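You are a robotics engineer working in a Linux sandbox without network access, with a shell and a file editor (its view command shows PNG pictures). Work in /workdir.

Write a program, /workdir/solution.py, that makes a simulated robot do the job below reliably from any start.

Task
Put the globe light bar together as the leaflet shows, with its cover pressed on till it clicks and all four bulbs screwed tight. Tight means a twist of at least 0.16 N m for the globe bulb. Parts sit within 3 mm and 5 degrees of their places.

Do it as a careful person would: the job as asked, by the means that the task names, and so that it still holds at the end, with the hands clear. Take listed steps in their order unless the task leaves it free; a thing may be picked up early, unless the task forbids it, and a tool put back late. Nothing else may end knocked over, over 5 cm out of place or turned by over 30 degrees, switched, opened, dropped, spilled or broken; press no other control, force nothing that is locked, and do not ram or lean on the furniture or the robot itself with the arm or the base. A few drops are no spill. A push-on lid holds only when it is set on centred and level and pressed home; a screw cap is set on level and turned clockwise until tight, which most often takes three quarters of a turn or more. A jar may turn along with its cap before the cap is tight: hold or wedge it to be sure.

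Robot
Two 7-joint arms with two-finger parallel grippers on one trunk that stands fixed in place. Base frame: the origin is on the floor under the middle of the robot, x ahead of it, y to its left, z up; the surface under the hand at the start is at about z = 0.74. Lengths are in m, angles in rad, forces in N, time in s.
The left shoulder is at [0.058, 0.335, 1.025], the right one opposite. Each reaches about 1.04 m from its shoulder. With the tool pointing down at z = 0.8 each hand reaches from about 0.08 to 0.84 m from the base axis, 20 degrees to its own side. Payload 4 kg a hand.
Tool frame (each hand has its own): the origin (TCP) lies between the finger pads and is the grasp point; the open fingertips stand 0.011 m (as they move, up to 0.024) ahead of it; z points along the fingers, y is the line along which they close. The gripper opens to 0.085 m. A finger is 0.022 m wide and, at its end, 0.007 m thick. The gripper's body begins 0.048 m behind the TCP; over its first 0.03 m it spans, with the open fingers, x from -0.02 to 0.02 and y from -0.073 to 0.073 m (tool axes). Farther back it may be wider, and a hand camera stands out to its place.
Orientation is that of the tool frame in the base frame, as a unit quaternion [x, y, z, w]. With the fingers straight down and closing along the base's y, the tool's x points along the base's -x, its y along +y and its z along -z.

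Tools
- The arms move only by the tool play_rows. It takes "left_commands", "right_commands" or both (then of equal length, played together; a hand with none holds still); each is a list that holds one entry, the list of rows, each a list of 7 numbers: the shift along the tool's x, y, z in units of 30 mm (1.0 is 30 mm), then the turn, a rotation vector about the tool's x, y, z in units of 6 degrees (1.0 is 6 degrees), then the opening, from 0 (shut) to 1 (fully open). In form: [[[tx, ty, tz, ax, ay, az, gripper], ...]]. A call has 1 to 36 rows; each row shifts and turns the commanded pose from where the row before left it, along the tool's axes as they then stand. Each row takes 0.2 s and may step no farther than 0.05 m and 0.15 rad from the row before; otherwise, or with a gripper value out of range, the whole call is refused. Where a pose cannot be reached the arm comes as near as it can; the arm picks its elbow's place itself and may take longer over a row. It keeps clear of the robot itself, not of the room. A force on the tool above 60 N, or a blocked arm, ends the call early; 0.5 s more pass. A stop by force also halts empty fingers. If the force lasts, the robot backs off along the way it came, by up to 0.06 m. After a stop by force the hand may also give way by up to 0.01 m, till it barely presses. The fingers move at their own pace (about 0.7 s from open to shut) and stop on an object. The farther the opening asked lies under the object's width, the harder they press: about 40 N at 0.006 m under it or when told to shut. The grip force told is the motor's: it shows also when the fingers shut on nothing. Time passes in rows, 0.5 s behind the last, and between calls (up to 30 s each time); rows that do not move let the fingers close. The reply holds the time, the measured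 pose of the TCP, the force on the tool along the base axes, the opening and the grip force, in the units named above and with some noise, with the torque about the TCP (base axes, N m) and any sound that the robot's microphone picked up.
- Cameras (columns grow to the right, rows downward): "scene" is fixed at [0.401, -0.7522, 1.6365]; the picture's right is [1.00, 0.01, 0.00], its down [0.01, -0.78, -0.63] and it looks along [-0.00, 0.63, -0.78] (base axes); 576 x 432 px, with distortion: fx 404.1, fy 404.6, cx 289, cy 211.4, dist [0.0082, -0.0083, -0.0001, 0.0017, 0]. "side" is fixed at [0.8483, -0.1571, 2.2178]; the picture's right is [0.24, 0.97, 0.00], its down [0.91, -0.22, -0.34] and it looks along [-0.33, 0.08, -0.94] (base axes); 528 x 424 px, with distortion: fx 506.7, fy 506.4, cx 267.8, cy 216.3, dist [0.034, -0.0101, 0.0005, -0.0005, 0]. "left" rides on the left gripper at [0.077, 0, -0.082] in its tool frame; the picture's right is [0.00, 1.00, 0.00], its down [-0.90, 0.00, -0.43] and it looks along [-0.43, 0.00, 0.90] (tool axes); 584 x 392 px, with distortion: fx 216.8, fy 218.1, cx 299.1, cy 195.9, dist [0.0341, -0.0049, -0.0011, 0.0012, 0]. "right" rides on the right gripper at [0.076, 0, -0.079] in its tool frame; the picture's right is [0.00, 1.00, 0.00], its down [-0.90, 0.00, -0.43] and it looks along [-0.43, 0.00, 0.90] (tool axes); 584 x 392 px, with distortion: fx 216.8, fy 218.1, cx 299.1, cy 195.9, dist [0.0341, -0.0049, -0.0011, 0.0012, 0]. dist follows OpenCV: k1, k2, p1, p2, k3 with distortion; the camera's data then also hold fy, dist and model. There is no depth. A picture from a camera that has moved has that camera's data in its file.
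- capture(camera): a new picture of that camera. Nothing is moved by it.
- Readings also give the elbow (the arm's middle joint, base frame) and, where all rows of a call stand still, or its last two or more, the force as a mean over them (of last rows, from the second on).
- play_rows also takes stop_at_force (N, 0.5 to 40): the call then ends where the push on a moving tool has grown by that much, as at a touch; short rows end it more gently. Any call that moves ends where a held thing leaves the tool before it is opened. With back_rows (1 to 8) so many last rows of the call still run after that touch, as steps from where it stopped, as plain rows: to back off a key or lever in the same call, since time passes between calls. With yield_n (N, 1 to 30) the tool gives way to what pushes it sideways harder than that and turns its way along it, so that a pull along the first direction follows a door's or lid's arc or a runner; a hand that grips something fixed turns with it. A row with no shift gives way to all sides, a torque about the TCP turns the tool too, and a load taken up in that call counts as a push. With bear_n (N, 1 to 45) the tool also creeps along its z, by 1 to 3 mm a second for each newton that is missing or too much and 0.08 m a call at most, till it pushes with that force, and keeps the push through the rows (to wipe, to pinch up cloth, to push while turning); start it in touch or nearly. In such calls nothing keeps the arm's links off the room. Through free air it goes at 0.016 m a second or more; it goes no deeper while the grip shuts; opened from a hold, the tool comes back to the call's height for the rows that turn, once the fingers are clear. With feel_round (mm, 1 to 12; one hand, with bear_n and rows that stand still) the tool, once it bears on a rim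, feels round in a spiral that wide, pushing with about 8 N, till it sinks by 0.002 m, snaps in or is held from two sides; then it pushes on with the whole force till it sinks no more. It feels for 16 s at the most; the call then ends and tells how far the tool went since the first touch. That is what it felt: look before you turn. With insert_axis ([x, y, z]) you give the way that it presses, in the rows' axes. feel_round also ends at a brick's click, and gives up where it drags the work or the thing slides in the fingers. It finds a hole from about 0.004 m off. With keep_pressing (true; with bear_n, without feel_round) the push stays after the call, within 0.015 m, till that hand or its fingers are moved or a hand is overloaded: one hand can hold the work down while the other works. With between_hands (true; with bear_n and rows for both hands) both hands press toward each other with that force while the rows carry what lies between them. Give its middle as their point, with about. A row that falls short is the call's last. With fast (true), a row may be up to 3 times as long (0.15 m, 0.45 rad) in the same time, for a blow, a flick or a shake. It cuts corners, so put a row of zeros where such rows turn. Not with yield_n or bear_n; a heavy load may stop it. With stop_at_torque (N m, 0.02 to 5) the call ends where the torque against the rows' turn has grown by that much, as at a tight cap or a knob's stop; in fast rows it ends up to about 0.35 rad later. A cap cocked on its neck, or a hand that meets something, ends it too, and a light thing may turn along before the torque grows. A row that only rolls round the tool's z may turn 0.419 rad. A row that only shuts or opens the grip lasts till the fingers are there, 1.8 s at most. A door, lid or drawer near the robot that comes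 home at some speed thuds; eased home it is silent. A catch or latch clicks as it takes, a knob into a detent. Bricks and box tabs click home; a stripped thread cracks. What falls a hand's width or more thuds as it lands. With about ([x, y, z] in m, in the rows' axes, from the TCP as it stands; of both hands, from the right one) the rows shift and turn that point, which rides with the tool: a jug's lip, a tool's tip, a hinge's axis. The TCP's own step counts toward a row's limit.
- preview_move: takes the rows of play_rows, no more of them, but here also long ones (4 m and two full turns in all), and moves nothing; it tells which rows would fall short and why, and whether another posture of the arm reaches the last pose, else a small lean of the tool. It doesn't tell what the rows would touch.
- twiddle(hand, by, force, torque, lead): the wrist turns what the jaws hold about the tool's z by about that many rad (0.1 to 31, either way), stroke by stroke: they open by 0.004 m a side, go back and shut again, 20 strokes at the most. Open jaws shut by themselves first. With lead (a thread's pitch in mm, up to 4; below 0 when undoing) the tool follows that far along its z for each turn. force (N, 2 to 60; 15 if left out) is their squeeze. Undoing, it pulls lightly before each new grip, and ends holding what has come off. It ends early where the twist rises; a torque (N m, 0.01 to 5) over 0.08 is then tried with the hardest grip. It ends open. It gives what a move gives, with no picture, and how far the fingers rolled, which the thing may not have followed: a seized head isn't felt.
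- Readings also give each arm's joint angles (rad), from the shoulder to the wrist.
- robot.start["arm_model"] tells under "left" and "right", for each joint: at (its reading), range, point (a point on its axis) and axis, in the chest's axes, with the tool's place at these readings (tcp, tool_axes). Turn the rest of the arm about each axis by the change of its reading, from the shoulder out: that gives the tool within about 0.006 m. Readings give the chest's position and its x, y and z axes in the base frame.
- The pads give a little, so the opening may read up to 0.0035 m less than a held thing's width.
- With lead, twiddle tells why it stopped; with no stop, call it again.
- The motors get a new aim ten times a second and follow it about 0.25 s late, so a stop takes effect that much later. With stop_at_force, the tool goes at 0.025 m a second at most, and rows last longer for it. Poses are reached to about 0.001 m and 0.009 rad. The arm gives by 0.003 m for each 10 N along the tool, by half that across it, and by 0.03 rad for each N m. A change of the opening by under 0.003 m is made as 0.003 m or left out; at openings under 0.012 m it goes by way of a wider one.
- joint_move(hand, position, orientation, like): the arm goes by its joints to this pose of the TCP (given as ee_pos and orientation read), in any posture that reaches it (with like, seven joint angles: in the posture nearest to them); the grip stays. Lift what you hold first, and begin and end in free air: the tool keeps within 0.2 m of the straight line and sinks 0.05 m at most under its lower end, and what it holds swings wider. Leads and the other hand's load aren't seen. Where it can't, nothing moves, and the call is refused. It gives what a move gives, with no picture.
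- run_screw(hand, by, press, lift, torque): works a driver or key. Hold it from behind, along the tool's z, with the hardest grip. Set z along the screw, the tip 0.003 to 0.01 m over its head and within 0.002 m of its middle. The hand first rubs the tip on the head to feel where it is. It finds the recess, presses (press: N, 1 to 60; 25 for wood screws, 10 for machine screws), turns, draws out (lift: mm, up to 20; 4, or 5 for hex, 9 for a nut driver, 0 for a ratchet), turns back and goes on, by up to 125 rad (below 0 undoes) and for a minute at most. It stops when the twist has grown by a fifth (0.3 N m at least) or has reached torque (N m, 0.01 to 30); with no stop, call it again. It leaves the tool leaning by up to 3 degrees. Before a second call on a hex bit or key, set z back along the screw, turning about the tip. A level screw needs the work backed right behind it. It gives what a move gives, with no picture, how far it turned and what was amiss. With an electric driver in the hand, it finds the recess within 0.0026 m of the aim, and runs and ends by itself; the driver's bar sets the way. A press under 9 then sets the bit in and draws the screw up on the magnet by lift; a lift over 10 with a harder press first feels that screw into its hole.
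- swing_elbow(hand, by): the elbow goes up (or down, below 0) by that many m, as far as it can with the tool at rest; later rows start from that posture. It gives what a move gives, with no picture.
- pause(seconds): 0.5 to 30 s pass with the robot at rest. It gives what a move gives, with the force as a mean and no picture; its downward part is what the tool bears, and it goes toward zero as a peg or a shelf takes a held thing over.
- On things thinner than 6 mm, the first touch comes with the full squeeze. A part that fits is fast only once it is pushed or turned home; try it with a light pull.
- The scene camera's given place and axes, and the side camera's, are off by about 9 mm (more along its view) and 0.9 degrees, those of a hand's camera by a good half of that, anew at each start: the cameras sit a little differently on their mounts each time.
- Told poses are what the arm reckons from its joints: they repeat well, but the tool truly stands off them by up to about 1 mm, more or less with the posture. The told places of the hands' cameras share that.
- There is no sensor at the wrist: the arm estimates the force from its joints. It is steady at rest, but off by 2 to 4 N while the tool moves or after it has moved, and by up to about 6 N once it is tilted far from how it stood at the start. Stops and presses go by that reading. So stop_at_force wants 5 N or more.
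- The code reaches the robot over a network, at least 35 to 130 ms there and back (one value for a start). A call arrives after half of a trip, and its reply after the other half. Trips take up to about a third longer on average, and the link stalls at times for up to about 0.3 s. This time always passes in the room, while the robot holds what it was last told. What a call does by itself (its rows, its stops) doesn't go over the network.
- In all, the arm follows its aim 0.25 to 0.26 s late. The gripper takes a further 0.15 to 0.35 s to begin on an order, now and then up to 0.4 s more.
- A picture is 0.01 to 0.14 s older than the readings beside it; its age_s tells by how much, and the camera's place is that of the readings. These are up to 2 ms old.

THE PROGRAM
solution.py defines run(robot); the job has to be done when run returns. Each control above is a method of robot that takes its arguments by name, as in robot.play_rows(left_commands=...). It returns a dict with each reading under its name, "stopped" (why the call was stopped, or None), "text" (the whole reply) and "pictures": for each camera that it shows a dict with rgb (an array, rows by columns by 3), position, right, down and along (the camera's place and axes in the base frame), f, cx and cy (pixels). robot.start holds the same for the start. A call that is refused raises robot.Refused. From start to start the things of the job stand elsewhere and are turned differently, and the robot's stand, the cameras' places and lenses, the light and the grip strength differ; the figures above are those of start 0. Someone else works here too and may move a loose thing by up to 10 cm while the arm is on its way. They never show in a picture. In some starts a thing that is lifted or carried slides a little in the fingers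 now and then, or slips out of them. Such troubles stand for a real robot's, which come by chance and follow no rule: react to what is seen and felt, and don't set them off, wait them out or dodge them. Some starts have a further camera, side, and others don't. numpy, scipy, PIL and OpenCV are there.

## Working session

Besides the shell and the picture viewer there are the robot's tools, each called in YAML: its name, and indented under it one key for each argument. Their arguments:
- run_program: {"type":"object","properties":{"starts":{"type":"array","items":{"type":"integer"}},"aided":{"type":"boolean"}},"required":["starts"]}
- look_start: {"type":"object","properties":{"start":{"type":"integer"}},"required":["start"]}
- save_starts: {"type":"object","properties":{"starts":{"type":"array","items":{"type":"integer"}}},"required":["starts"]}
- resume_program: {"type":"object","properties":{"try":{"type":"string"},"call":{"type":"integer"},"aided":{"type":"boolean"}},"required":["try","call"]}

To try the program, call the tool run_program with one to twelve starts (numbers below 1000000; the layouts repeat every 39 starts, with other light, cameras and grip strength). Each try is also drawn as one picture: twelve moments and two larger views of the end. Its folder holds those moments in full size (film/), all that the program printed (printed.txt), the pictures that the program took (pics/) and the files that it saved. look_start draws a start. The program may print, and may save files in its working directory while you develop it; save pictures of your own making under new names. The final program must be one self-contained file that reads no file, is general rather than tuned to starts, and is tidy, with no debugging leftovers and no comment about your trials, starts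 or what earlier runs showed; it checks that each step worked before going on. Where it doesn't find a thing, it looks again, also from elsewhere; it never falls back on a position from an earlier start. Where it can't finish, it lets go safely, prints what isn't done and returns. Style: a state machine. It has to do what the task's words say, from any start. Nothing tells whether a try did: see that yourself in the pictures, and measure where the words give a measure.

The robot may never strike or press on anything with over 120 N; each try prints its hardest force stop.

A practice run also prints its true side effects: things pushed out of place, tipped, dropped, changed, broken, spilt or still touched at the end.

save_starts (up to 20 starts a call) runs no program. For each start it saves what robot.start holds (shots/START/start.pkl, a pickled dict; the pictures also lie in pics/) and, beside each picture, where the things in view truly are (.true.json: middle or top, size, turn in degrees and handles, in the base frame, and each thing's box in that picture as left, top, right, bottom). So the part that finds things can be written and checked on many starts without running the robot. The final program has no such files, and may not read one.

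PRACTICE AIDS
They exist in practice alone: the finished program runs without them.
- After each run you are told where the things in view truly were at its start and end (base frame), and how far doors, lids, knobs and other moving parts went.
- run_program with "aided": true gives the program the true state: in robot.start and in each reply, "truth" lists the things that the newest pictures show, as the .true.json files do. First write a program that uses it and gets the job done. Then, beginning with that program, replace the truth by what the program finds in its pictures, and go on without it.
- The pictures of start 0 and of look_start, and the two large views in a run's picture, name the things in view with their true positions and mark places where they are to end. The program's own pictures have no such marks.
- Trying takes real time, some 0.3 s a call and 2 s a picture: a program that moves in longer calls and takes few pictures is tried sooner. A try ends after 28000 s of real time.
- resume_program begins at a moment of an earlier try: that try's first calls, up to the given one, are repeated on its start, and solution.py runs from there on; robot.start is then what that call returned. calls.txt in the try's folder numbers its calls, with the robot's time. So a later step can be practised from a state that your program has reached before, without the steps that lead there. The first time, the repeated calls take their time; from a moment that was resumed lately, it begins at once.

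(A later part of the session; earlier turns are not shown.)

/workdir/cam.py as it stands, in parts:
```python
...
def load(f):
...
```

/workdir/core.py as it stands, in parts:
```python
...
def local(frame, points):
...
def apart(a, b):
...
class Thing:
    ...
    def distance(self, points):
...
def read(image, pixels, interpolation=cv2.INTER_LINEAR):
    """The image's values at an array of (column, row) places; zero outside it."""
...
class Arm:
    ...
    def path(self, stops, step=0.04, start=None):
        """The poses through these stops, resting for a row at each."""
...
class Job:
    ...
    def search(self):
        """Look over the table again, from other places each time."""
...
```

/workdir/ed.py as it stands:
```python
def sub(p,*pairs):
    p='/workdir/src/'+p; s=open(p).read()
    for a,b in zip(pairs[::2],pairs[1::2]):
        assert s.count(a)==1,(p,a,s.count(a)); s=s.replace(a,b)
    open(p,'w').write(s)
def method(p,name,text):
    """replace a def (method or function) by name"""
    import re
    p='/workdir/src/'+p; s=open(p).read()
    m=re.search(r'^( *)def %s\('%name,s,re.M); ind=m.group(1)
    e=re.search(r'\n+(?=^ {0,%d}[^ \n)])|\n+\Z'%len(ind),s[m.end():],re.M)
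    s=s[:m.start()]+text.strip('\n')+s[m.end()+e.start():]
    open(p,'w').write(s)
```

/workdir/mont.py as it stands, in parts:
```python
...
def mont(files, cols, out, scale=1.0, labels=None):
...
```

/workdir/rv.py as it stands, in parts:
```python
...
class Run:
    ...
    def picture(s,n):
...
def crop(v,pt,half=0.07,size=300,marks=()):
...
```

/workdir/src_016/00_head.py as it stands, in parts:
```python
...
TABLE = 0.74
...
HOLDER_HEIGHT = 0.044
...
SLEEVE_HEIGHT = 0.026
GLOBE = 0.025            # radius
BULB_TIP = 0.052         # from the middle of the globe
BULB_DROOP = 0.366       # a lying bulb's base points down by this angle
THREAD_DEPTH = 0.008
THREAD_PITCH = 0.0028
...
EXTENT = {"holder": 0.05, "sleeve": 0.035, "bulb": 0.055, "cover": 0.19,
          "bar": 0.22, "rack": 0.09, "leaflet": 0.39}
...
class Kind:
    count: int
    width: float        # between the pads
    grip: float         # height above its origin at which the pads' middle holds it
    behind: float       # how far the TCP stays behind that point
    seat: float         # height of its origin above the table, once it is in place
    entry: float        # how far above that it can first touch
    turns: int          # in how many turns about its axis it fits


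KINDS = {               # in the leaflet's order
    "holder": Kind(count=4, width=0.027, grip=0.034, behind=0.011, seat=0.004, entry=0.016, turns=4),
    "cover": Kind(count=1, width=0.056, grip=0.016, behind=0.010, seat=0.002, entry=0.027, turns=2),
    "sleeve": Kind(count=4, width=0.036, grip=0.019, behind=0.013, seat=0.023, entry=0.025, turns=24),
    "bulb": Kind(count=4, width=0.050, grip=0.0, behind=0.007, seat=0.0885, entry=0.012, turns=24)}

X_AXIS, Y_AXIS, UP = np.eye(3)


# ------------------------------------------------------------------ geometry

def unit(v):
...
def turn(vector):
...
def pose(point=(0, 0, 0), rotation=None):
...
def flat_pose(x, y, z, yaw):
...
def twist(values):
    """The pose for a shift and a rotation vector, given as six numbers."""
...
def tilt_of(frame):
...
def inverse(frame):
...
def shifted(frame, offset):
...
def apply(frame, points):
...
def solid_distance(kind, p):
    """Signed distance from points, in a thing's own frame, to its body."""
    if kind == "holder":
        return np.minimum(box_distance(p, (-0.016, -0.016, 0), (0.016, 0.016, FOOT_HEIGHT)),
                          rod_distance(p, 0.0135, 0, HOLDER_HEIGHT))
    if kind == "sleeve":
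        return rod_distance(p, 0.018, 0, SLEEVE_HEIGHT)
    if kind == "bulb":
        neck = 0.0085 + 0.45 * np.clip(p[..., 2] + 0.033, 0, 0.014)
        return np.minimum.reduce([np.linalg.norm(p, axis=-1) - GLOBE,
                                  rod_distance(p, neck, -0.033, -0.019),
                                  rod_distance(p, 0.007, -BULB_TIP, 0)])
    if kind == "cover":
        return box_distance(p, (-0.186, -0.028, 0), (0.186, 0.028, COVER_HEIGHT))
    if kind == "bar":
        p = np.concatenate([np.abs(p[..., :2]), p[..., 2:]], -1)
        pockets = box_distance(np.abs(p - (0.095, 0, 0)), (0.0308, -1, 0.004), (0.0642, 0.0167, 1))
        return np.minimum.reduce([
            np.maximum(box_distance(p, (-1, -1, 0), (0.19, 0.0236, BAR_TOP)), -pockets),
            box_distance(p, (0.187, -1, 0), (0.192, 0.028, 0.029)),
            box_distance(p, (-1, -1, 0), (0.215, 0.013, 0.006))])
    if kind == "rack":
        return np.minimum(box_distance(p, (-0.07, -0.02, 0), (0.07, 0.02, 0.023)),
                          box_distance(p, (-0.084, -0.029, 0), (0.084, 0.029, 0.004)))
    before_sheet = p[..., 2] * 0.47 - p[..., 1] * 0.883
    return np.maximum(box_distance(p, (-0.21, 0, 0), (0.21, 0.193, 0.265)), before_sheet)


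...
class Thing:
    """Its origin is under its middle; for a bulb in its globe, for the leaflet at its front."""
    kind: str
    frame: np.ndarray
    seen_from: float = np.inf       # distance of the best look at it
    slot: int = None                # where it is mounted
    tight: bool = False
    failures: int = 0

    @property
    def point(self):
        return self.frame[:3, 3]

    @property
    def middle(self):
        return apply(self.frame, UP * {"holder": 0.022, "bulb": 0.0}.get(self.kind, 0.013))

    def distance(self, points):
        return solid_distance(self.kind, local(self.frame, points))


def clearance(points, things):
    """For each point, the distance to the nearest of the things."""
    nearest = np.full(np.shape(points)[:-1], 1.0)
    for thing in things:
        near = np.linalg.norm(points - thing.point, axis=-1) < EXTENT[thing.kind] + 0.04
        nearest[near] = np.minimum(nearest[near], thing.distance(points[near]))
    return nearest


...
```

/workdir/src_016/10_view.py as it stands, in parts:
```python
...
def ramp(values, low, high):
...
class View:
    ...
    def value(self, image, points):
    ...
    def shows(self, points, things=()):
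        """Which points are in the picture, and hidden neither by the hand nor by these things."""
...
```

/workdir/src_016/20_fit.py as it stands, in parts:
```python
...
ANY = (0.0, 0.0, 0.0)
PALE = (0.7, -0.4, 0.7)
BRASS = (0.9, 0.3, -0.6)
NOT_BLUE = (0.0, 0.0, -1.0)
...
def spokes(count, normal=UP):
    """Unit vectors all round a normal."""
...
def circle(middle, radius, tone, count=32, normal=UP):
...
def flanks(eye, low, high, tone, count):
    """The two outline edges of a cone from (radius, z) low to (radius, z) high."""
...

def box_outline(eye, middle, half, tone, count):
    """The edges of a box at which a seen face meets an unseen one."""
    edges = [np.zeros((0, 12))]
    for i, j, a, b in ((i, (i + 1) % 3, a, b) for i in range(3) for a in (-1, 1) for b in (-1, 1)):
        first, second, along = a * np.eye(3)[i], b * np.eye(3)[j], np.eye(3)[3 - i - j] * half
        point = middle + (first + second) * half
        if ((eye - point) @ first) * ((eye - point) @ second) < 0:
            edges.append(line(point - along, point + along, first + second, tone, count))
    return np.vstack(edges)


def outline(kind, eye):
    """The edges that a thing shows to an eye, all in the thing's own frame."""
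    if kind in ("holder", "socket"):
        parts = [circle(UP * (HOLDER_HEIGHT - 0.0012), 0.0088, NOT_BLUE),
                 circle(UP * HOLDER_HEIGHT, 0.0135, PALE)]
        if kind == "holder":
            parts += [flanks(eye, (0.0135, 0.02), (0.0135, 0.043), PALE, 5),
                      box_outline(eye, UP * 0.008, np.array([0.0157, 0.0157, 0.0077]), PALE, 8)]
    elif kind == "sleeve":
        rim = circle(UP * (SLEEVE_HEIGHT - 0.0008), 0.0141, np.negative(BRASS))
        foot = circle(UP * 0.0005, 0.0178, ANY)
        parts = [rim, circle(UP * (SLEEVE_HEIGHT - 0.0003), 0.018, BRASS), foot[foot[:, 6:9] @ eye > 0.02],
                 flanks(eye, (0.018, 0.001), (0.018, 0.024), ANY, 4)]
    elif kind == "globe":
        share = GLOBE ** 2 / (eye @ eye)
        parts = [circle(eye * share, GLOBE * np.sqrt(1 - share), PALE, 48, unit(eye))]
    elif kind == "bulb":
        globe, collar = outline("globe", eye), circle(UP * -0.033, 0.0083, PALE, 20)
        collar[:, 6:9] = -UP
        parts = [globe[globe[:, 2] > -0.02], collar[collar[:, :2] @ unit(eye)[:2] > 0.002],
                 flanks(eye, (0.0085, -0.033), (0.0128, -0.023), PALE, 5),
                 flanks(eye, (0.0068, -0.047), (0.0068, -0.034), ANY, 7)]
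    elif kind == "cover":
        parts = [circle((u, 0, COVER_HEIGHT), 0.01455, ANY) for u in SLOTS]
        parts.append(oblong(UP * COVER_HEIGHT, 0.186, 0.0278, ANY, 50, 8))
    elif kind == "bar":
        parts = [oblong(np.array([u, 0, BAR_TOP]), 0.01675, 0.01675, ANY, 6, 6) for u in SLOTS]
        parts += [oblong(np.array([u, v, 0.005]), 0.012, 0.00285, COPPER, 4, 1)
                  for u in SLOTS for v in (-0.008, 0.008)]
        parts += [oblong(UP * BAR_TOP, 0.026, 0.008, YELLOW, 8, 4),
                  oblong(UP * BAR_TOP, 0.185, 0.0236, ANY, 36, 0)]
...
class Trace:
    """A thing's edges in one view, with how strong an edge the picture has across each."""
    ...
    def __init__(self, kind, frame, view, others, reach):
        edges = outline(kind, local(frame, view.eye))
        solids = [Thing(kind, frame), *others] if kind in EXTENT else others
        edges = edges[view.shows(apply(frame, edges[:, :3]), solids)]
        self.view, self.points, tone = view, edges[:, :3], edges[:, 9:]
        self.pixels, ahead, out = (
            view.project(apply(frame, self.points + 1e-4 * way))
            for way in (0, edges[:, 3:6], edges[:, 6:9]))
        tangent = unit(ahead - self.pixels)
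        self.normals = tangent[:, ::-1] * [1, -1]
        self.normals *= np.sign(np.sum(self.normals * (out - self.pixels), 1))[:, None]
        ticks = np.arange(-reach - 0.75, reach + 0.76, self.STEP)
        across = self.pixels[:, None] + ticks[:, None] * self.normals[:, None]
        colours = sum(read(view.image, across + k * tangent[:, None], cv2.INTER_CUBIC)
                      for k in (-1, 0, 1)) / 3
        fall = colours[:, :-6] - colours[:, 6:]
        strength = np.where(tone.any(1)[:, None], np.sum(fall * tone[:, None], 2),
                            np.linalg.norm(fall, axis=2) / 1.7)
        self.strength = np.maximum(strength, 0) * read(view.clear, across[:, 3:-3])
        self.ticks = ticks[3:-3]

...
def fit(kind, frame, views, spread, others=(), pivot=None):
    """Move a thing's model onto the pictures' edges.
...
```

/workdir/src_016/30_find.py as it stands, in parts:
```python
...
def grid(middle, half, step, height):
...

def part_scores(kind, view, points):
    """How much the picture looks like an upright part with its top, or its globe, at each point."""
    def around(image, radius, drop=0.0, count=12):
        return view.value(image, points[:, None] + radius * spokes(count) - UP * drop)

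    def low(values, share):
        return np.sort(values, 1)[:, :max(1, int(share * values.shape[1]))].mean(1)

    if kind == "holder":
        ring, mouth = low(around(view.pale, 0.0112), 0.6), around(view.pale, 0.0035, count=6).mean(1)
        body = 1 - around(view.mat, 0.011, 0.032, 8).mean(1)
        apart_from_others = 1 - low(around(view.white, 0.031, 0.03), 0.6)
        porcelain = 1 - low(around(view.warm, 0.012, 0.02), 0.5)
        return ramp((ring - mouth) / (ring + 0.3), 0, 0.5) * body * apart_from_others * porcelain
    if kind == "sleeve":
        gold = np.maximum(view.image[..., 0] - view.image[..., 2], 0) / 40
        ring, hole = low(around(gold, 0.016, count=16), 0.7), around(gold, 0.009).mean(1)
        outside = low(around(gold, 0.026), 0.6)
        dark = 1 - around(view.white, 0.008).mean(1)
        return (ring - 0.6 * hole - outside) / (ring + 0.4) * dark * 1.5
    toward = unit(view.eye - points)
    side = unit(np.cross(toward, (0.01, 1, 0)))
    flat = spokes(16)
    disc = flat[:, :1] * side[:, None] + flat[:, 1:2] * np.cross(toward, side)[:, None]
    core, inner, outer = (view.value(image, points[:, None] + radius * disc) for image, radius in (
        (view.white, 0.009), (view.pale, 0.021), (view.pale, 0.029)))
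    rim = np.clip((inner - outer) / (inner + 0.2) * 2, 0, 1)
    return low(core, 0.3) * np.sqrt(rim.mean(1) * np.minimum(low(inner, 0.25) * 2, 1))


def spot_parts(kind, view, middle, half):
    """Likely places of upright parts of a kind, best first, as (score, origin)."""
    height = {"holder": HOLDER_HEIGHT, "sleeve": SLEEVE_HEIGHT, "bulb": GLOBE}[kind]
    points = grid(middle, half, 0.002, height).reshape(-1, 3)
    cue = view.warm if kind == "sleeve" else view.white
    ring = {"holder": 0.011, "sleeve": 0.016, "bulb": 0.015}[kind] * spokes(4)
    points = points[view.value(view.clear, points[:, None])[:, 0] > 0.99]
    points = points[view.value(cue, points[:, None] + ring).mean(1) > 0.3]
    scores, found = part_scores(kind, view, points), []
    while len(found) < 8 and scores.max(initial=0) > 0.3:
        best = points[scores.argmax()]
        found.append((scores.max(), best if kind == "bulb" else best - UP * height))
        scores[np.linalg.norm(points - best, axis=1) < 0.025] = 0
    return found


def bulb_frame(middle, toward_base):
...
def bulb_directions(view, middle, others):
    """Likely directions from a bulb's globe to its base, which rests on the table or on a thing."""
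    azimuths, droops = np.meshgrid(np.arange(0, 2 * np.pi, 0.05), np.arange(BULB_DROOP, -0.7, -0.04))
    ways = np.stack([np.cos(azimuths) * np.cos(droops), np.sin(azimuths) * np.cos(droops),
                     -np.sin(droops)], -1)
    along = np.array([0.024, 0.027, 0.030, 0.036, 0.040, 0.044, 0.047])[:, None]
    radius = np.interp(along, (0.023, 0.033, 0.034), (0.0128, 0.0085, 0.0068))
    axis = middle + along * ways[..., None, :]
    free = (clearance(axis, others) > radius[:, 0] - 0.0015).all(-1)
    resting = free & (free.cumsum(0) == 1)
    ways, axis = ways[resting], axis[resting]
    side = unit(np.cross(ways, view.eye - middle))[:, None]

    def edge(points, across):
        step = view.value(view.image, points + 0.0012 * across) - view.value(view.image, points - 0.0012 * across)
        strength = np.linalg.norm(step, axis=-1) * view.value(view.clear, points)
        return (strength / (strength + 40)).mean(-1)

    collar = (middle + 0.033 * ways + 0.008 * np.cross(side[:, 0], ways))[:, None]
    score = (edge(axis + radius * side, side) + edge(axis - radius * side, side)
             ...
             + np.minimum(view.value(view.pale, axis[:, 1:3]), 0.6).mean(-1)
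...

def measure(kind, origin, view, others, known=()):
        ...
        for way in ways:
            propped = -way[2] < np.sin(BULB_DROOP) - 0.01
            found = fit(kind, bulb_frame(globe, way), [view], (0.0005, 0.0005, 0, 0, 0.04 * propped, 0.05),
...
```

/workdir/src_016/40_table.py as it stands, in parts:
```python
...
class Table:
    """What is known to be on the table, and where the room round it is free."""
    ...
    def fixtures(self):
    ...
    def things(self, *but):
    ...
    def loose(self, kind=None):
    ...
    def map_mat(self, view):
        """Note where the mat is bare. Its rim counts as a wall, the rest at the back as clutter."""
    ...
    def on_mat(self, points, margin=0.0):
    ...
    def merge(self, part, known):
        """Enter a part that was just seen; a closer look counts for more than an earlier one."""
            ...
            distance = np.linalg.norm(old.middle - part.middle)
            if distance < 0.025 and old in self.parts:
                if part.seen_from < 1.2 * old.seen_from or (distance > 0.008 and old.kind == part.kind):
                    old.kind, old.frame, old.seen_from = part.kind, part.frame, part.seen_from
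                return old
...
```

```bash
cd /workdir && cat > e1.py <<'E'
from ed import *
sub('00_head.py',
'''BULB_DROOP = 0.366       # a lying bulb's base points down by this angle
''','',
'''    turns: int          # in how many turns about its axis it fits
''','''    turns: int          # in how many turns about its axis it fits
    play: float         # by about how much it may miss its place and still go in
    middle: float       # height of its middle above its origin
    rest: float = 0.0   # height of that middle above the table when it lies on its side
    slope: float = 0.0  # and the angle by which its axis then rises
''',
'''    "holder": Kind(count=4, width=0.027, grip=0.034, behind=0.011, seat=0.004, entry=0.016, turns=4),
    "cover": Kind(count=1, width=0.056, grip=0.016, behind=0.010, seat=0.002, entry=0.027, turns=2),
    "sleeve": Kind(count=4, width=0.036, grip=0.019, behind=0.013, seat=0.023, entry=0.025, turns=24),
    "bulb": Kind(count=4, width=0.050, grip=0.0, behind=0.007, seat=0.0885, entry=0.012, turns=24)}
''','''    "holder": Kind(count=4, width=0.027, grip=0.034, behind=0.011, seat=0.004, entry=0.016,
                   turns=4, play=0.0008, middle=0.022, rest=0.0154, slope=-0.089),
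    "cover": Kind(count=1, width=0.056, grip=0.016, behind=0.010, seat=0.002, entry=0.027,
                  turns=2, play=0.0008, middle=0.013),
    "sleeve": Kind(count=4, width=0.036, grip=0.019, behind=0.013, seat=0.023, entry=0.025,
                   turns=24, play=0.0015, middle=0.013, rest=0.018),
    "bulb": Kind(count=4, width=0.050, grip=0.0, behind=0.007, seat=0.0885, entry=0.012,
                 turns=24, play=0.0022, middle=0.0, rest=GLOBE, slope=0.366)}
''',
'''    failures: int = 0
''','''    failures: float = 0.0
''',
'''        return apply(self.frame, UP * {"holder": 0.022, "bulb": 0.0}.get(self.kind, 0.013))
''','''        return apply(self.frame, UP * KINDS[self.kind].middle)

    @property
    def toppled(self):
        return self.kind in ("holder", "sleeve") and tilt_of(self.frame) > 0.6
''',
'''def clearance(points, things):''','''def lying_frame(kind, spot, azimuth):
    """The frame of a part that lies on its side at a spot, its top toward that azimuth."""
    rotation = turn(UP * azimuth) @ turn(Y_AXIS * (np.pi / 2 - KINDS[kind].slope))
    return pose((*spot[:2], TABLE + KINDS[kind].rest), rotation) @ pose(-UP * KINDS[kind].middle)


def clearance(points, things):''')

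sub('20_fit.py',
'''def box_outline(''','''def rim(eye, radius, z, way, tone):
    """Where a cylinder's end, facing up or down by way, stands against the background."""
    edges = circle(UP * z, radius, tone)
    wall_seen = np.sum((eye - edges[:, :3]) * edges[:, 6:9], 1) > 0
    edges[:, 6:9] += way * UP
    return edges[wall_seen != ((eye[2] - z) * way > 0)]


def holder_outline(eye):
    parts = [flanks(eye, (0.0135, 0.02), (0.0135, 0.043), PALE, 5),
             box_outline(eye, UP * 0.008, np.array([0.0157, 0.0157, 0.0077]), PALE, 8)]
    if unit(eye - UP * HOLDER_HEIGHT)[2] > 0.3:
        return parts + [outline("socket", eye)]
    return parts + [rim(eye, 0.0135, HOLDER_HEIGHT, 1, PALE)]


def sleeve_outline(eye):
    """Both its ends are alike. From a steep angle its face shows, and the far end of its bore."""
    half = SLEEVE_HEIGHT / 2
    way = 1 if eye[2] > half else -1
    near, far = half + way * (half - 0.0005), half - way * (half - 0.0005)
    parts = [flanks(eye, (0.018, 0.001), (0.018, 0.025), ANY, 5),
             rim(eye, 0.018, near, way, ANY), rim(eye, 0.0178, far, -way, ANY)]
    if way * unit(eye - UP * near)[2] > 0.45:
        face, bore = circle(UP * near, 0.018, BRASS), circle(UP * far, 0.0141, ANY)
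        through = bore[:, :3] + (eye - bore[:, :3]) * (near - far) / (eye[2] - far)
        parts += [face[face[:, 6:9] @ eye > 0.018], circle(UP * near, 0.0141, np.negative(BRASS)),
                  bore[np.hypot(through[:, 0], through[:, 1]) < 0.013]]
    return parts


def box_outline(''',
'''    if kind in ("holder", "socket"):
        parts = [circle(UP * (HOLDER_HEIGHT - 0.0012), 0.0088, NOT_BLUE),
                 circle(UP * HOLDER_HEIGHT, 0.0135, PALE)]
        if kind == "holder":
            parts += [flanks(eye, (0.0135, 0.02), (0.0135, 0.043), PALE, 5),
                      box_outline(eye, UP * 0.008, np.array([0.0157, 0.0157, 0.0077]), PALE, 8)]
    elif kind == "sleeve":
        rim = circle(UP * (SLEEVE_HEIGHT - 0.0008), 0.0141, np.negative(BRASS))
        foot = circle(UP * 0.0005, 0.0178, ANY)
        parts = [rim, circle(UP * (SLEEVE_HEIGHT - 0.0003), 0.018, BRASS), foot[foot[:, 6:9] @ eye > 0.02],
                 flanks(eye, (0.018, 0.001), (0.018, 0.024), ANY, 4)]
''','''    if kind == "holder":
        parts = holder_outline(eye)
    elif kind == "socket":
        parts = [circle(UP * (HOLDER_HEIGHT - 0.0012), 0.0088, NOT_BLUE),
                 circle(UP * HOLDER_HEIGHT, 0.0135, PALE)]
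    elif kind == "sleeve":
        parts = sleeve_outline(eye)
''',
'''        solids = [Thing(kind, frame), *others] if kind in EXTENT else others
''','''        solids = [Thing(kind, frame), *others] if kind in EXTENT and kind != "sleeve" else others
''')
sub('30_find.py','np.arange(BULB_DROOP, -0.7, -0.04)','np.arange(KINDS["bulb"].slope, -0.7, -0.04)','np.sin(BULB_DROOP) - 0.01','np.sin(KINDS["bulb"].slope) - 0.01')
E
python3 e1.py; python3 - <<'E'
import re
s=open('/workdir/src/20_fit.py').read()
# keep box_outline before the outlines that use it
m=re.search(r'def box_outline\(.*?\n\n\n',s,re.S); b=m.group(0); s=s.replace(b,''); s=s.replace('def holder_outline(',b+'def holder_outline(')
open('/workdir/src/20_fit.py','w').write(s)
E
cp core.py core16.py; python3 build.py
cat > t_hand.py <<'E'
# in-hand fits from disturbed priors
from rv import *
import core16,os
if not os.path.exists('v/hand.pkl'):
    C=[]
    for d in sorted(glob.glob('runs/016*')):
        r=Run(d); L=open(d+'/log.txt').read().split('\n')
        for i,l in enumerate(L):
            if 'truth-est' in l:
                n=int(L[i-3].split()[0][1:]); k=l.split()[1]
                later=[t for kk,t in sorted(r.tables.items()) if kk>=n][0]
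                T=r.extra[n]; T=T['things'] if isinstance(T,dict) else T
                f=r.looks[n][2]@inverse(later[2][2]); c=apply(f,UP*{'holder':.022,'cover':.0105,'sleeve':.013,'bulb':-.0135}[k])
                t=min((t for t in T if k in t['name']),key=lambda t:np.linalg.norm(t['centre']-c))
                C.append((d,n,k,f,np.array(t['centre']),t['tilt']))
    pickle.dump(C,open('v/hand.pkl','wb'))
C=pickle.load(open('v/hand.pkl','rb')); R={}
def view(d,n):
    if d not in R: R[d]=Run(d)
    return R[d].view(n)
if __name__=='__main__':
  for kind in sys.argv[1:]:
    for name,M in (('old',core16),('new',core)):
        rng=np.random.default_rng(1); E=[]
        for d,n,k,f,c,tilt in C:
            if k!=kind: continue
            v=view(d,n); pivot=v.tool@pose(UP*KINDS[k].behind); spin={"holder": 0.03, "cover": 0.006, "sleeve": 0.0, "bulb": 0.03}[k]
            a=M.fit(k,f,[v],(0.001,0.0007,0.0004,0.004,0.008,spin),pivot=pivot)
            an=rng.uniform(0,2*np.pi); g=pivot@twist(np.array([.004*np.cos(an),0,.004*np.sin(an),0,rng.uniform(-.07,.07),0]))@inverse(pivot)@f
            b0=M.fit(k,g,[v],(0.001,0.0007,0.0004,0.004,0.008,spin),pivot=pivot)
            b=M.fit(k,g,[v],(0.003,0.0007,0.003,0.01,0.09,2*spin),pivot=pivot)
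            mid=UP*{'holder':.022,'cover':.0105,'sleeve':.013,'bulb':-.0135}[k]; tip=UP*-.052*(k=='bulb')
            E.append((a.quality,b0.quality,b.quality,1e3*np.linalg.norm((apply(b.frame,tip)-apply(a.frame,tip))[:2]),1e3*np.linalg.norm(apply(a.frame,mid)-c),1e3*np.linalg.norm(apply(b.frame,mid)-c),a.count))
        E=np.array(E); print(kind,name,len(E))
        for j,t in enumerate(('q firm','q firm on slid','q slid','tip diff','firm-truth','slid-truth','count')): print('   %-15s'%t,np.percentile(E[:,j],[0,5,25,50,75,95,100]).round(2))
E
python3 t_hand.py sleeve holder bulb cover
```

```text
sleeve old 80
   q firm          [0.23 0.32 0.59 0.66 0.72 0.79 0.81]
   q firm on slid  [0.04 0.06 0.2  0.28 0.4  0.51 0.62]
   q slid          [0.24 0.34 0.59 0.66 0.72 0.8  0.82]
   tip diff        [0.01 0.03 0.13 0.26 0.44 1.79 2.99]
   firm-truth      [0.2  0.29 0.76 1.1  1.97 3.27 5.15]
   slid-truth      [0.15 0.31 0.89 1.44 2.33 5.08 8.22]
   count           [50.   57.65 61.   62.   63.   64.   65.  ]
sleeve new 80
   q firm          [0.25 0.51 0.62 0.66 0.7  0.73 0.75]
   q firm on slid  [0.06 0.09 0.26 0.35 0.43 0.56 0.6 ]
   q slid          [0.4  0.52 0.63 0.67 0.72 0.76 0.78]
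   tip diff        [0.01 0.06 0.18 0.4  0.65 1.25 2.39]
   firm-truth      [0.14 0.27 0.76 1.11 2.05 3.35 4.81]
   slid-truth      [0.22 0.4  0.87 1.5  2.24 3.09 7.24]
   count           [67.   68.   70.75 72.   74.   79.05 84.  ]
holder old 91
   q firm          [0.48 0.63 0.72 0.78 0.83 0.87 0.89]
   q firm on slid  [0.13 0.21 0.35 0.44 0.51 0.66 0.77]
   q slid          [0.47 0.6  0.73 0.8  0.83 0.88 0.91]
   tip diff        [0.03 0.05 0.13 0.23 0.41 2.03 4.29]
   firm-truth      [0.25 0.51 0.91 1.33 1.82 2.57 2.97]
   slid-truth      [0.4  0.58 1.06 1.46 2.15 2.86 3.71]
   count           [60. 64. 69. 71. 73. 77. 81.]
holder new 91
   q firm          [0.48 0.63 0.72 0.78 0.83 0.87 0.89]
   q firm on slid  [0.13 0.21 0.35 0.44 0.51 0.66 0.77]
   q slid          [0.47 0.6  0.73 0.8  0.83 0.88 0.91]
   tip diff        [0.03 0.05 0.13 0.23 0.41 2.03 4.29]
   firm-truth      [0.25 0.51 0.91 1.33 1.82 2.57 2.97]
   slid-truth      [0.4  0.58 1.06 1.46 2.15 2.86 3.71]
   count           [60. 64. 69. 71. 73. 77. 81.]
bulb old 90
   q firm          [0.16 0.26 0.42 0.59 0.68 0.77 0.85]
   q firm on slid  [0.1  0.14 0.25 0.34 0.4  0.54 0.58]
   q slid          [0.27 0.33 0.45 0.57 0.67 0.78 0.86]
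   tip diff        [0.02 0.23 0.5  0.9  2.22 5.06 9.59]
   firm-truth      [0.14 0.58 0.99 1.5  1.89 2.64 7.48]
   slid-truth      [0.29 0.73 1.29 1.81 2.7  5.32 7.95]
   count           [35. 46. 56. 57. 59. 61. 63.]
bulb new 90
   q firm          [0.16 0.26 0.42 0.59 0.68 0.77 0.85]
   q firm on slid  [0.1  0.14 0.25 0.34 0.4  0.54 0.58]
   q slid          [0.27 0.33 0.45 0.57 0.67 0.78 0.86]
   tip diff        [0.02 0.23 0.5  0.9  2.22 5.06 9.59]
   firm-truth      [0.14 0.58 0.99 1.5  1.89 2.64 7.48]
   slid-truth      [0.29 0.73 1.29 1.81 2.7  5.32 7.95]
   count           [35. 46. 56. 57. 59. 61. 63.]
cover old 22
   q firm          [0.46 0.75 0.78 0.83 0.86 0.89 0.9 ]
   q firm on slid  [0.32 0.33 0.4  0.46 0.53 0.59 0.65]
   q slid          [0.72 0.76 0.82 0.84 0.85 0.88 0.89]
   tip diff        [0.01 0.02 0.03 0.1  0.33 0.53 1.03]
   firm-truth      [0.62 0.75 1.5  1.83 2.05 2.37 2.66]
   slid-truth      [0.7  0.74 1.32 1.7  2.05 2.34 2.66]
   count           [76.   76.05 77.25 85.   88.   90.9  93.  ]
cover new 22
   q firm          [0.46 0.75 0.78 0.83 0.86 0.89 0.9 ]
   q firm on slid  [0.32 0.33 0.4  0.46 0.53 0.59 0.65]
   q slid          [0.72 0.76 0.82 0.84 0.85 0.88 0.89]
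   tip diff        [0.01 0.02 0.03 0.1  0.33 0.53 1.03]
   firm-truth      [0.62 0.75 1.5  1.83 2.05 2.37 2.66]
   slid-truth      [0.7  0.74 1.32 1.7  2.05 2.34 2.66]
   count           [76.   76.05 77.25 85.   88.   90.9  93.  ]
```

```bash
cd /workdir && cat > t_ly.py <<'E'
from t_hand import *
ims=[];lab=[];out=[]
for d,n,k,f,c,tilt in C:
    if k not in('bulb','sleeve'): continue
    v=view(d,n); pivot=v.tool@pose(UP*KINDS[k].behind)
    b=fit(k,f,[v],(0.003,0.0007,0.003,0.01,0.09,.06*(k=='bulb')),pivot=pivot)
    out.append((k,b.quality,d,n,crop(v,apply(f,UP*(-.015 if k=='bulb' else .013)),.045 if k=='bulb' else .035,250,[Trace(k,b.frame,v,(),3).pixels]),1e3*np.linalg.norm(apply(b.frame,UP*(.013 if k=='sleeve' else -.0135))-c)))
B=sorted((o for o in out if o[0]=='bulb'),key=lambda o:o[1]); S=sorted((o for o in out if o[0]=='sleeve'),key=lambda o:o[1])
sel=B[:24:2]+S[:4]
mont([o[4] for o in sel],4,'v/m2.png',1,['%s %d q%.2f e%.1f'%(o[2][14:],o[3],o[1],o[5]) for o in sel])
E
python3 t_ly.py
```

```text
(no output)
```

View /workdir/v/m2.png

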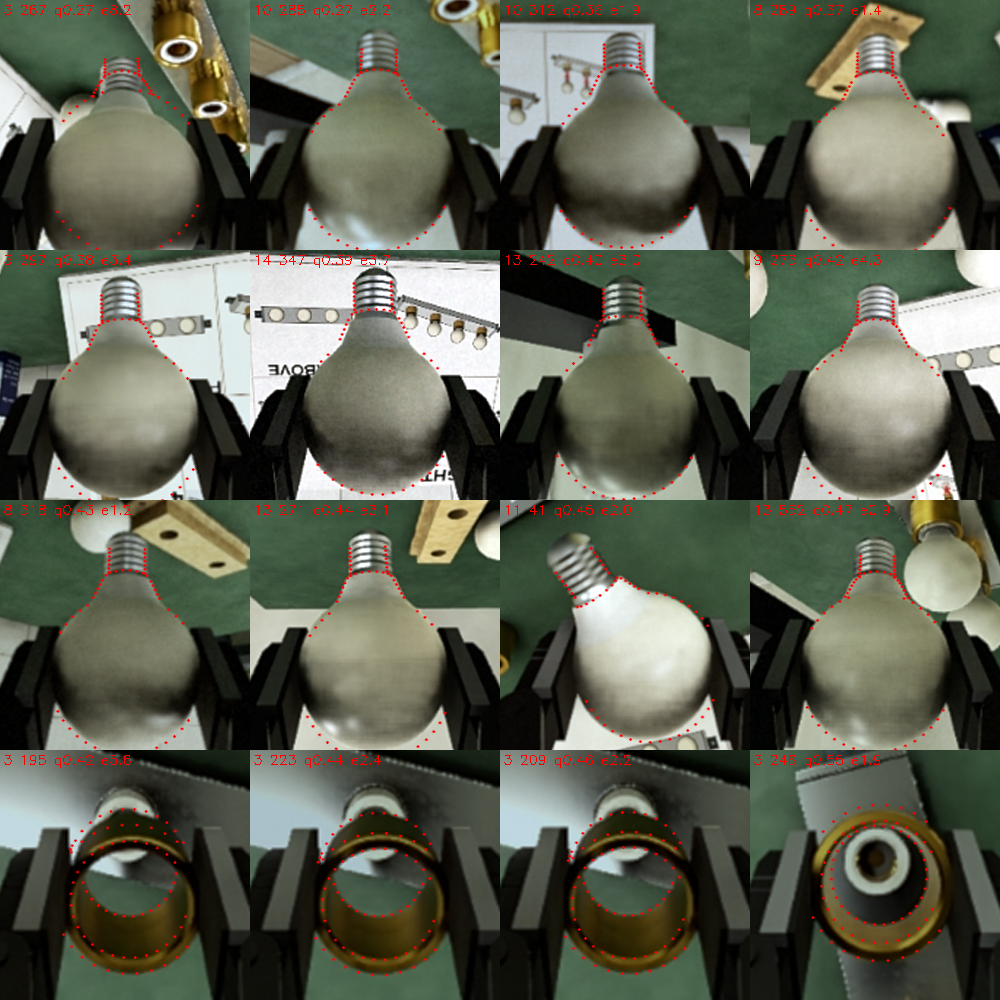

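```bash
cd /workdir && cp core.py core16.py && cat > e2.py <<'E'
from ed import *
sub('20_fit.py',
'''        self.view, self.points, tone = view, edges[:, :3], edges[:, 9:]
''','''        self.view, self.points, tone = view, edges[:, :3], edges[:, 9:]
        if kind == "bulb" and apart(view.tool, frame) < GLOBE:
            tone = 0 * tone     # in the hand's shadow it may be darker than what is behind it
''',
'''                 flanks(eye, (0.0068, -0.047), (0.0068, -0.034), ANY, 7)]
''','''                 flanks(eye, (0.0068, -0.047), (0.0068, -0.034), ANY, 7)]
''')
E
python3 e2.py; python3 build.py; cat > t_h2.py <<'E'
from t_hand import *
def prof(d,n,f,v):
    pass
for name,M in (('old',core16),('new',core)):
  for kind in sys.argv[1:]:
    rng=np.random.default_rng(1); E=[]
    for d,n,k,f,c,tilt in C:
        if k!=kind: continue
        v=view(d,n); pivot=v.tool@pose(UP*KINDS[k].behind); spin={"holder": 0.03, "cover": 0.006, "sleeve": 0.0, "bulb": 0.03}[k]
        a=M.fit(k,f,[v],(0.001,0.0007,0.0004,0.004,0.008,spin),pivot=pivot)
        an=rng.uniform(0,2*np.pi); g=pivot@twist(np.array([.005*np.cos(an),0,.005*np.sin(an),0,rng.uniform(-.05,.05),0]))@inverse(pivot)@f
        b0=M.fit(k,g,[v],(0.001,0.0007,0.0004,0.004,0.008,spin),pivot=pivot)
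        b=M.fit(k,g,[v],(0.004,0.0007,0.004,0.01,0.06,2*spin),pivot=pivot)
        b1=M.fit(k,f,[v],(0.004,0.0007,0.004,0.01,0.06,2*spin),pivot=pivot)
        mid=UP*{'holder':.022,'cover':.0105,'sleeve':.013,'bulb':-.0135}[k]; tip=UP*-.052*(k=='bulb')
        rot=Rotation.from_matrix(pivot[:3,:3].T@b1.frame[:3,:3]@f[:3,:3].T@pivot[:3,:3]).as_rotvec(degrees=True)
        E.append((a.quality,b1.quality-a.quality,b.quality-b0.quality,b.quality,1e3*np.linalg.norm((apply(b.frame,tip)-apply(a.frame,tip))[:2]),1e3*np.linalg.norm(apply(a.frame,mid)-c),1e3*np.linalg.norm(apply(b.frame,mid)-c),np.degrees(tilt_of(a.frame))-tilt,np.degrees(tilt_of(b.frame))-tilt,rot[1],*(1e3*local(pivot,b1.frame[:3,3]-f[:3,3]+pivot[:3,3]))[::2]))
    E=np.array(E); print(kind,name,len(E))
    for j,t in enumerate(('q firm','gain unslid','gain slid','q slid','tip diff','firm-truth','slid-truth','tilt err firm','tilt err slid','pitch','dx','dz')): print('   %-15s'%t,np.percentile(E[:,j],[0,5,25,50,75,95,100]).round(2))
E
python3 t_h2.py bulb
```

```text
bulb old 90
   q firm          [0.16 0.26 0.42 0.59 0.68 0.77 0.85]
   gain unslid     [-0.02 -0.01  0.01  0.02  0.04  0.1   0.34]
   gain slid       [-0.08  0.02  0.12  0.25  0.37  0.61  0.76]
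   q slid          [0.25 0.34 0.43 0.56 0.67 0.77 0.86]
   tip diff        [ 0.09  0.16  0.39  0.81  2.31  8.03 13.38]
   firm-truth      [0.14 0.58 0.99 1.5  1.89 2.64 7.48]
   slid-truth      [ 0.3   0.73  1.33  1.98  2.71  9.54 11.23]
   tilt err firm   [-3.95 -1.97 -0.6  -0.03  0.12  1.05  4.22]
   tilt err slid   [-5.25 -2.35 -0.83  0.54  1.52  3.32  4.4 ]
   pitch           [-2.51 -1.11 -0.64 -0.19  0.27  1.19  1.89]
   dx              [-2.49 -0.71 -0.03  0.16  0.42  3.13  5.55]
   dz              [-6.87 -3.67 -0.71 -0.21  0.06  0.8   1.69]
bulb new 90
   q firm          [0.2  0.46 0.63 0.7  0.75 0.82 0.88]
   gain unslid     [-0.06 -0.02  0.    0.02  0.05  0.21  0.38]
   gain slid       [-0.03  0.11  0.21  0.29  0.41  0.59  0.81]
   q slid          [0.41 0.55 0.67 0.7  0.75 0.83 0.87]
   tip diff        [0.01 0.09 0.43 0.77 1.49 3.19 5.46]
   firm-truth      [0.17 0.64 1.05 1.41 1.79 2.61 7.25]
   slid-truth      [0.35 0.61 1.2  1.57 1.98 2.92 9.41]
   tilt err firm   [-3.94 -1.98 -0.49 -0.02  0.12  1.05  4.24]
   tilt err slid   [-6.91 -2.2  -0.24  0.36  1.57  3.17  4.28]
   pitch           [-2.62 -1.07 -0.21  0.14  0.5   1.02  4.91]
   dx              [-3.24 -1.44 -0.09  0.13  0.35  1.33  2.31]
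   dz              [-6.74 -0.6  -0.26  0.03  0.55  1.77  2.69]
```

```bash
cd /workdir && cp core.py core16.py && python3 - <<'E'
from ed import *
sub('20_fit.py','''        if kind == "bulb" and apart(view.tool, frame) < GLOBE:
''','''        if kind in KINDS and Thing(kind, frame).distance(view.tool[:3, 3]) < 0.015:
''')
E
python3 build.py; python3 t_h2.py sleeve holder | grep -v "dx\|dz\|pitch\|firm-t"
```

```text
sleeve old 80
   q firm          [0.25 0.51 0.62 0.66 0.7  0.73 0.75]
   gain unslid     [-0.03 -0.    0.01  0.02  0.04  0.09  0.3 ]
   gain slid       [0.09 0.19 0.24 0.39 0.55 0.67 0.7 ]
   q slid          [0.4  0.54 0.63 0.67 0.72 0.76 0.77]
   tip diff        [0.02 0.02 0.16 0.35 0.54 1.16 2.56]
   slid-truth      [0.22 0.29 0.85 1.42 2.21 2.99 7.11]
   tilt err firm   [-4.73 -0.91  0.06  0.12  0.19  0.41  0.62]
   tilt err slid   [-4.3  -0.54  0.28  0.58  1.01  2.1   4.49]
holder old 91
   q firm          [0.48 0.63 0.72 0.78 0.83 0.87 0.89]
   gain unslid     [-0.01  0.    0.01  0.02  0.03  0.06  0.08]
   gain slid       [0.08 0.18 0.3  0.44 0.56 0.69 0.8 ]
   q slid          [0.49 0.58 0.72 0.8  0.84 0.88 0.91]
   tip diff        [0.02 0.05 0.12 0.22 0.47 1.11 2.97]
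   slid-truth      [0.35 0.58 0.98 1.45 2.08 3.08 5.37]
   tilt err firm   [-0.89 -0.69  0.14  0.27  0.36  0.57  0.84]
   tilt err slid   [-0.96 -0.45  0.3   0.54  0.79  1.22  2.5 ]
sleeve new 80
   q firm          [0.34 0.59 0.68 0.72 0.75 0.8  0.86]
   gain unslid     [-0.    0.01  0.01  0.03  0.04  0.09  0.38]
   gain slid       [0.07 0.17 0.26 0.39 0.49 0.57 0.6 ]
   q slid          [0.46 0.61 0.7  0.74 0.78 0.82 0.86]
   tip diff        [0.01 0.03 0.14 0.34 0.56 1.16 3.14]
   slid-truth      [0.19 0.27 0.82 1.35 2.17 3.24 4.73]
   tilt err firm   [-4.74 -0.91  0.07  0.13  0.19  0.39  0.58]
   tilt err slid   [-1.99 -0.69  0.29  0.68  0.95  1.54  1.71]
holder new 91
   q firm          [0.52 0.71 0.78 0.82 0.85 0.87 0.91]
   gain unslid     [-0.01  0.    0.01  0.01  0.02  0.06  0.07]
   gain slid       [0.08 0.15 0.29 0.39 0.47 0.55 0.6 ]
   q slid          [0.55 0.72 0.79 0.83 0.86 0.88 0.92]
   tip diff        [0.   0.05 0.11 0.2  0.4  0.86 1.5 ]
   slid-truth      [0.33 0.54 0.96 1.46 2.03 2.85 4.97]
   tilt err firm   [-0.88 -0.7   0.14  0.26  0.36  0.57  0.84]
   tilt err slid   [-0.88 -0.54  0.27  0.47  0.77  1.15  1.67]
```

```bash
cd /workdir && cat > e3.py <<'E'
from ed import *
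sub('20_fit.py','''            tone = 0 * tone     # in the hand's shadow it may be darker than what is behind it
''','''            tone = 0 * tone     # in the hand's shadow a part may be darker than what is behind it
''')
method('30_find.py','part_scores','''
def lowest(values, share):
    """The mean of that share of each row which is lowest."""
    return np.sort(values, 1)[:, :max(1, int(share * values.shape[1]))].mean(1)


def upright_scores(kind, view, points):
    """How much the picture looks like a standing holder or sleeve with its top at each point."""
    def around(image, radius, drop=0.0, count=12):
        return view.value(image, points[:, None] + radius * spokes(count) - UP * drop)

    if kind == "holder":
        ring, mouth = lowest(around(view.pale, 0.0112), 0.6), around(view.pale, 0.0035, count=6).mean(1)
        body = 1 - around(view.mat, 0.011, 0.032, 8).mean(1)
        alone = 1 - lowest(around(view.white, 0.031, 0.03), 0.6)
        porcelain = 1 - lowest(around(view.warm, 0.012, 0.02), 0.5)
        return ramp((ring - mouth) / (ring + 0.3), 0, 0.5) * body * alone * porcelain
    gold = np.maximum(view.image[..., 0] - view.image[..., 2], 0) / 40
    ring, hole = lowest(around(gold, 0.016, count=16), 0.7), around(gold, 0.009).mean(1)
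    outside = lowest(around(gold, 0.026), 0.6)
    dark = 1 - around(view.white, 0.008).mean(1)
    return (ring - 0.6 * hole - outside) / (ring + 0.4) * dark * 1.5


def lying_scores(kind, view, points):
    """How much the picture looks like a part on its side with its middle at each point."""
    toward = unit(view.eye - points)
    side = unit(np.cross(toward, (0.01, 1, 0)))
    flat = spokes(16)
    disc = flat[:, :1] * side[:, None] + flat[:, 1:2] * np.cross(toward, side)[:, None]

    def around(image, radius):
        return view.value(image, points[:, None] + radius * disc)

    if kind == "bulb":
        inner, outer = around(view.pale, 0.021), around(view.pale, 0.029)
        edge = np.clip((inner - outer) / (inner + 0.2) * 2, 0, 1).mean(1)
        return lowest(around(view.white, 0.009), 0.3) * np.sqrt(edge * np.minimum(lowest(inner, 0.25) * 2, 1))
    cue = view.warm if kind == "sleeve" else view.white
    return (around(cue, 0.005).mean(1) * around(cue, 0.012).mean(1)
            - (around(cue, 0.021).mean(1) - 0.2) ** 2 - lowest(around(cue, 0.028), 0.8))
''')
method('30_find.py','spot_parts','''
def spot_parts(kind, lying, view, middle, half):
    """Likely places for the middles of standing or lying parts of a kind, best first."""
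    size = KINDS[kind]
    height = size.rest if lying else 2 * size.middle
    points = grid(middle, half, 0.002, height).reshape(-1, 3)
    cue = view.warm if kind == "sleeve" else view.white
    ring = {"holder": 0.011, "sleeve": 0.016, "bulb": 0.015}[kind] * spokes(4)
    points = points[view.value(view.clear, points[:, None])[:, 0] > 0.99]
    points = points[view.value(cue, points[:, None] + ring).mean(1) > 0.3]
    scores, found = (lying_scores if lying else upright_scores)(kind, view, points), []
    while len(found) < 8 and scores.max(initial=0) > 0.4:
        best = points[scores.argmax()]
        found.append(best if lying else best - UP * size.middle)
        scores[np.linalg.norm(points - best, axis=1) < 0.025] = 0
    return found
''')
method('30_find.py','measure','''
def measure_bulb(middle, view, others, known=None):
    """Fit a lying bulb. The direction known for its base is kept unless the picture speaks against it."""
    globe = fit("globe", pose(middle), [view], (0.002, 0.002, 0, 0, 0, 0), others).frame[:3, 3]
    kept = [] if known is None else [-known.frame[:3, 2]]
    fits = []
    for bonus, ways in ((8, kept), (0, bulb_directions(view, globe, others))):
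        for way in ways:
            propped = -way[2] < np.sin(KINDS["bulb"].slope) - 0.01
            found = fit("bulb", bulb_frame(globe, way), [view], (0.0005, 0.0005, 0, 0, 0.04 * propped, 0.05),
                        others, flat_pose(*globe, np.arctan2(way[1], way[0])))
            fits.append((found.evidence + bonus, found))
    return max(fits, key=lambda item: item[0])[1]


def measure(kind, lying, middle, view, others, known=None):
    """Fit a part that stands or lies with its middle near a point; known is what was seen there before."""
    if kind == "bulb":
        return measure_bulb(middle, view, others, known)
    if not lying:
        yaws = np.arange(4 if kind == "holder" else 1) * np.pi / 8
        frames = [flat_pose(*middle[:2], TABLE, yaw) for yaw in yaws]
    elif known is not None and known.toppled:
        frames = [shifted(known.frame, middle - known.middle)]
    else:
        toward_robot = np.arctan2(-middle[1], -middle[0])
        swings = np.arange(-7.5, 8) if kind == "holder" else np.arange(-3.5, 4)
        frames = [lying_frame(kind, middle, toward_robot + swing * np.pi / 8) for swing in swings]
    spread = (0.002, 0.002, 0, 0, 0, 0.15 if lying or kind == "holder" else 0)
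    return max((fit(kind, frame, [view], spread, others, pose(middle)) for frame in frames),
               key=lambda found: found.evidence)
''')
method('40_table.py','scan','''
    def scan(self, view, toppled=()):
        """Bring the loose holders, sleeves and bulbs in line with a hand camera's picture.

        The kinds given as toppled are also sought lying on their sides.
        """
        self.map_mat(view)
        small = [part for part in self.loose() if part.kind != "cover"]
        height = view.eye[2] - TABLE
        ahead = view.eye + view.frame[:3, 2] * height
        postures = [("bulb", True), ("holder", False), ("sleeve", False)] + [(kind, True) for kind in toppled]
        found = [self.examine(kind, lying, middle, view, small) for kind, lying in postures
                 for middle in spot_parts(kind, lying, view, ahead, min(0.4, 1.4 * height))]
        found = [item for item in found if item]
        for part in small:
            if np.linalg.norm(part.middle - view.eye) < 0.3 and not any(
                    new.kind == part.kind and apart(new.frame, part.frame) < 0.004 for _, new in found):
                found += filter(None, [self.examine(part.kind, part.toppled, part.middle, view, small)])
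        fresh = []
        for _, part in sorted(found, key=lambda item: -item[0]):
            if all(np.linalg.norm(part.middle - other.middle) > 0.028 for other in fresh):
                fresh.append(part)
        confirmed = [self.merge(part, small) for part in fresh]
        for part in small:
            middle = part.middle + 0.006 * spokes(6)
            if (part not in confirmed and np.linalg.norm(part.middle - view.eye) < 0.45
                    and view.shows(middle, self.things(part)).all()
                    and view.value(view.mat, middle).mean() > 0.8):
                self.parts.remove(part)
        return confirmed

    def examine(self, kind, lying, middle, view, known):
        """The quality and the part, if a picture bears out a part there, clear of the clutter at the back."""
        fixed, distance = self.things(*known), np.linalg.norm(middle - view.eye)
        foot = np.array([[*middle[:2], TABLE + 0.002]])
        if (distance > 0.5 or not self.on_mat(middle, -0.02) or local(self.axes, middle)[1] > self.high[1] - 0.12
                or clearance(foot, fixed)[0] < 0.008 or not view.shows(middle[None], fixed)[0]):
            return None
        there = [part for part in known if np.linalg.norm(part.middle - middle) < 0.03]
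        same = next((part for part in there if part.kind == kind), None)
        found = measure(kind, lying, middle, view, self.things(*there), same)
        if found.quality < 0.5 or found.count < 30:
            return None
        return found.quality, Thing(kind, found.frame, distance)
''')
sub('40_table.py','''            if distance < 0.025 and old in self.parts:
                if part.seen_from < 1.2 * old.seen_from or (distance > 0.008 and old.kind == part.kind):
''','''            if distance < 0.025:
                if part.seen_from < 1.2 * old.seen_from or (distance > 0.008 and old.kind == part.kind):
''')
E
python3 e3.py && python3 build.py && cat > t_top.py <<'E'
from rv import *
import time
ims=[];lab=[]
def table_at(r,n):
    th=r.things(n); t=Table(th[0].frame,th[1].frame); t.parts=th[4:]
    for k in list(r.looks)[:14]: t.map_mat(r.view(k))
    return t
if __name__=='__main__':
  for d,n0,name,kind in (('016_start4',129,'porcelain lampholder','holder'),('016_start11',234,'brass sleeve','sleeve')):
    r=Run(d); t=table_at(r,n0+6); base=list(t.parts); c=0; res=[]
    for n in sorted(r.looks):
        if n<n0: continue
        T=r.extra[n]; T=T['things'] if isinstance(T,dict) else T
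        L=[x for x in T if x['name']==name and x['tilt']>30]
        v=r.view(n); t.parts=[Thing(p.kind,p.frame,.3,p.slot) for p in base]; t0=time.time(); k0=len(t.parts); t.scan(v,[kind]); dt=time.time()-t0
        P=[p for p in t.parts if p.toppled]
        if L: p=np.array(L[0]['centre'])
        vis=bool(L) and v.shows(p[None],t.fixtures())[0]
        good=[q for q in P if np.linalg.norm(q.middle-p)<.006]
        if vis or P: res.append('%d d%.2f %s'%(n,np.linalg.norm(v.eye-p),['%.1f az%.0f'%(1e3*np.linalg.norm(q.middle-p),np.degrees(np.arctan2(q.frame[1,2],q.frame[0,2]))) for q in P]))
        for q in P:
            if q not in good or c<4: ims.append(crop(v,q.middle,.05,200,[Trace(kind,q.frame,v,(),3).pixels])); lab.append('%d'%n); c+=1
    print(d,'%.1fs'%dt,'; '.join(res))
  mont(ims[:20],5,'v/m2.png',1,lab)
E
python3 t_top.py
```

```text
016_start4 1.0s 133 d0.28 []; 135 d0.27 []; 137 d0.30 ['16.0 az-67']; 139 d0.31 []; 141 d0.28 []; 143 d0.45 []; 145 d0.47 ['18.0 az-62']; 175 d0.45 []; 177 d0.29 []; 179 d0.49 []; 181 d0.35 ['1.4 az-63']; 183 d0.33 ['0.4 az-65']; 185 d0.33 ['0.4 az-65']; 187 d0.27 []; 189 d0.41 ['425.4 az129']; 219 d0.47 []; 221 d0.42 []; 223 d0.31 []; 231 d0.34 ['0.6 az-65']; 234 d0.31 []; 237 d0.49 []; 240 d0.46 []; 242 d0.42 ['2.1 az-64']; 272 d0.27 []; 274 d0.44 []; 276 d0.35 ['0.6 az-65']; 280 d0.28 []; 282 d0.30 []; 288 d0.45 []; 293 d0.66 []; 306 d0.73 []; 319 d0.47 []; 321 d0.31 []; 323 d0.45 []; 325 d0.30 ['0.5 az-65']
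016_start11 0.3s 238 d0.28 []; 240 d0.29 ['1.2 az-141']; 243 d0.29 []; 245 d0.25 []; 247 d0.34 []; 277 d0.40 ['1.8 az-152']; 284 d0.29 []; 288 d0.44 []; 290 d0.45 []; 296 d0.31 ['5.6 az-146']; 298 d0.33 []; 300 d0.27 []; 305 d0.46 ['720.5 az148']; 324 d0.38 []; 326 d0.32 []; 330 d0.26 ['2.3 az-143']; 336 d0.45 []; 338 d0.44 []; 343 d0.26 []; 347 d0.27 []; 354 d0.54 []; 368 d0.42 ['726.4 az150']; 373 d0.25 []; 375 d0.35 []; 377 d0.31 ['5.2 az-155']; 379 d0.51 []; 389 d0.27 ['6.0 az-139']; 395 d0.36 []; 418 d0.41 []; 420 d0.29 []; 422 d0.38 []; 424 d0.26 ['1.6 az-139']
```

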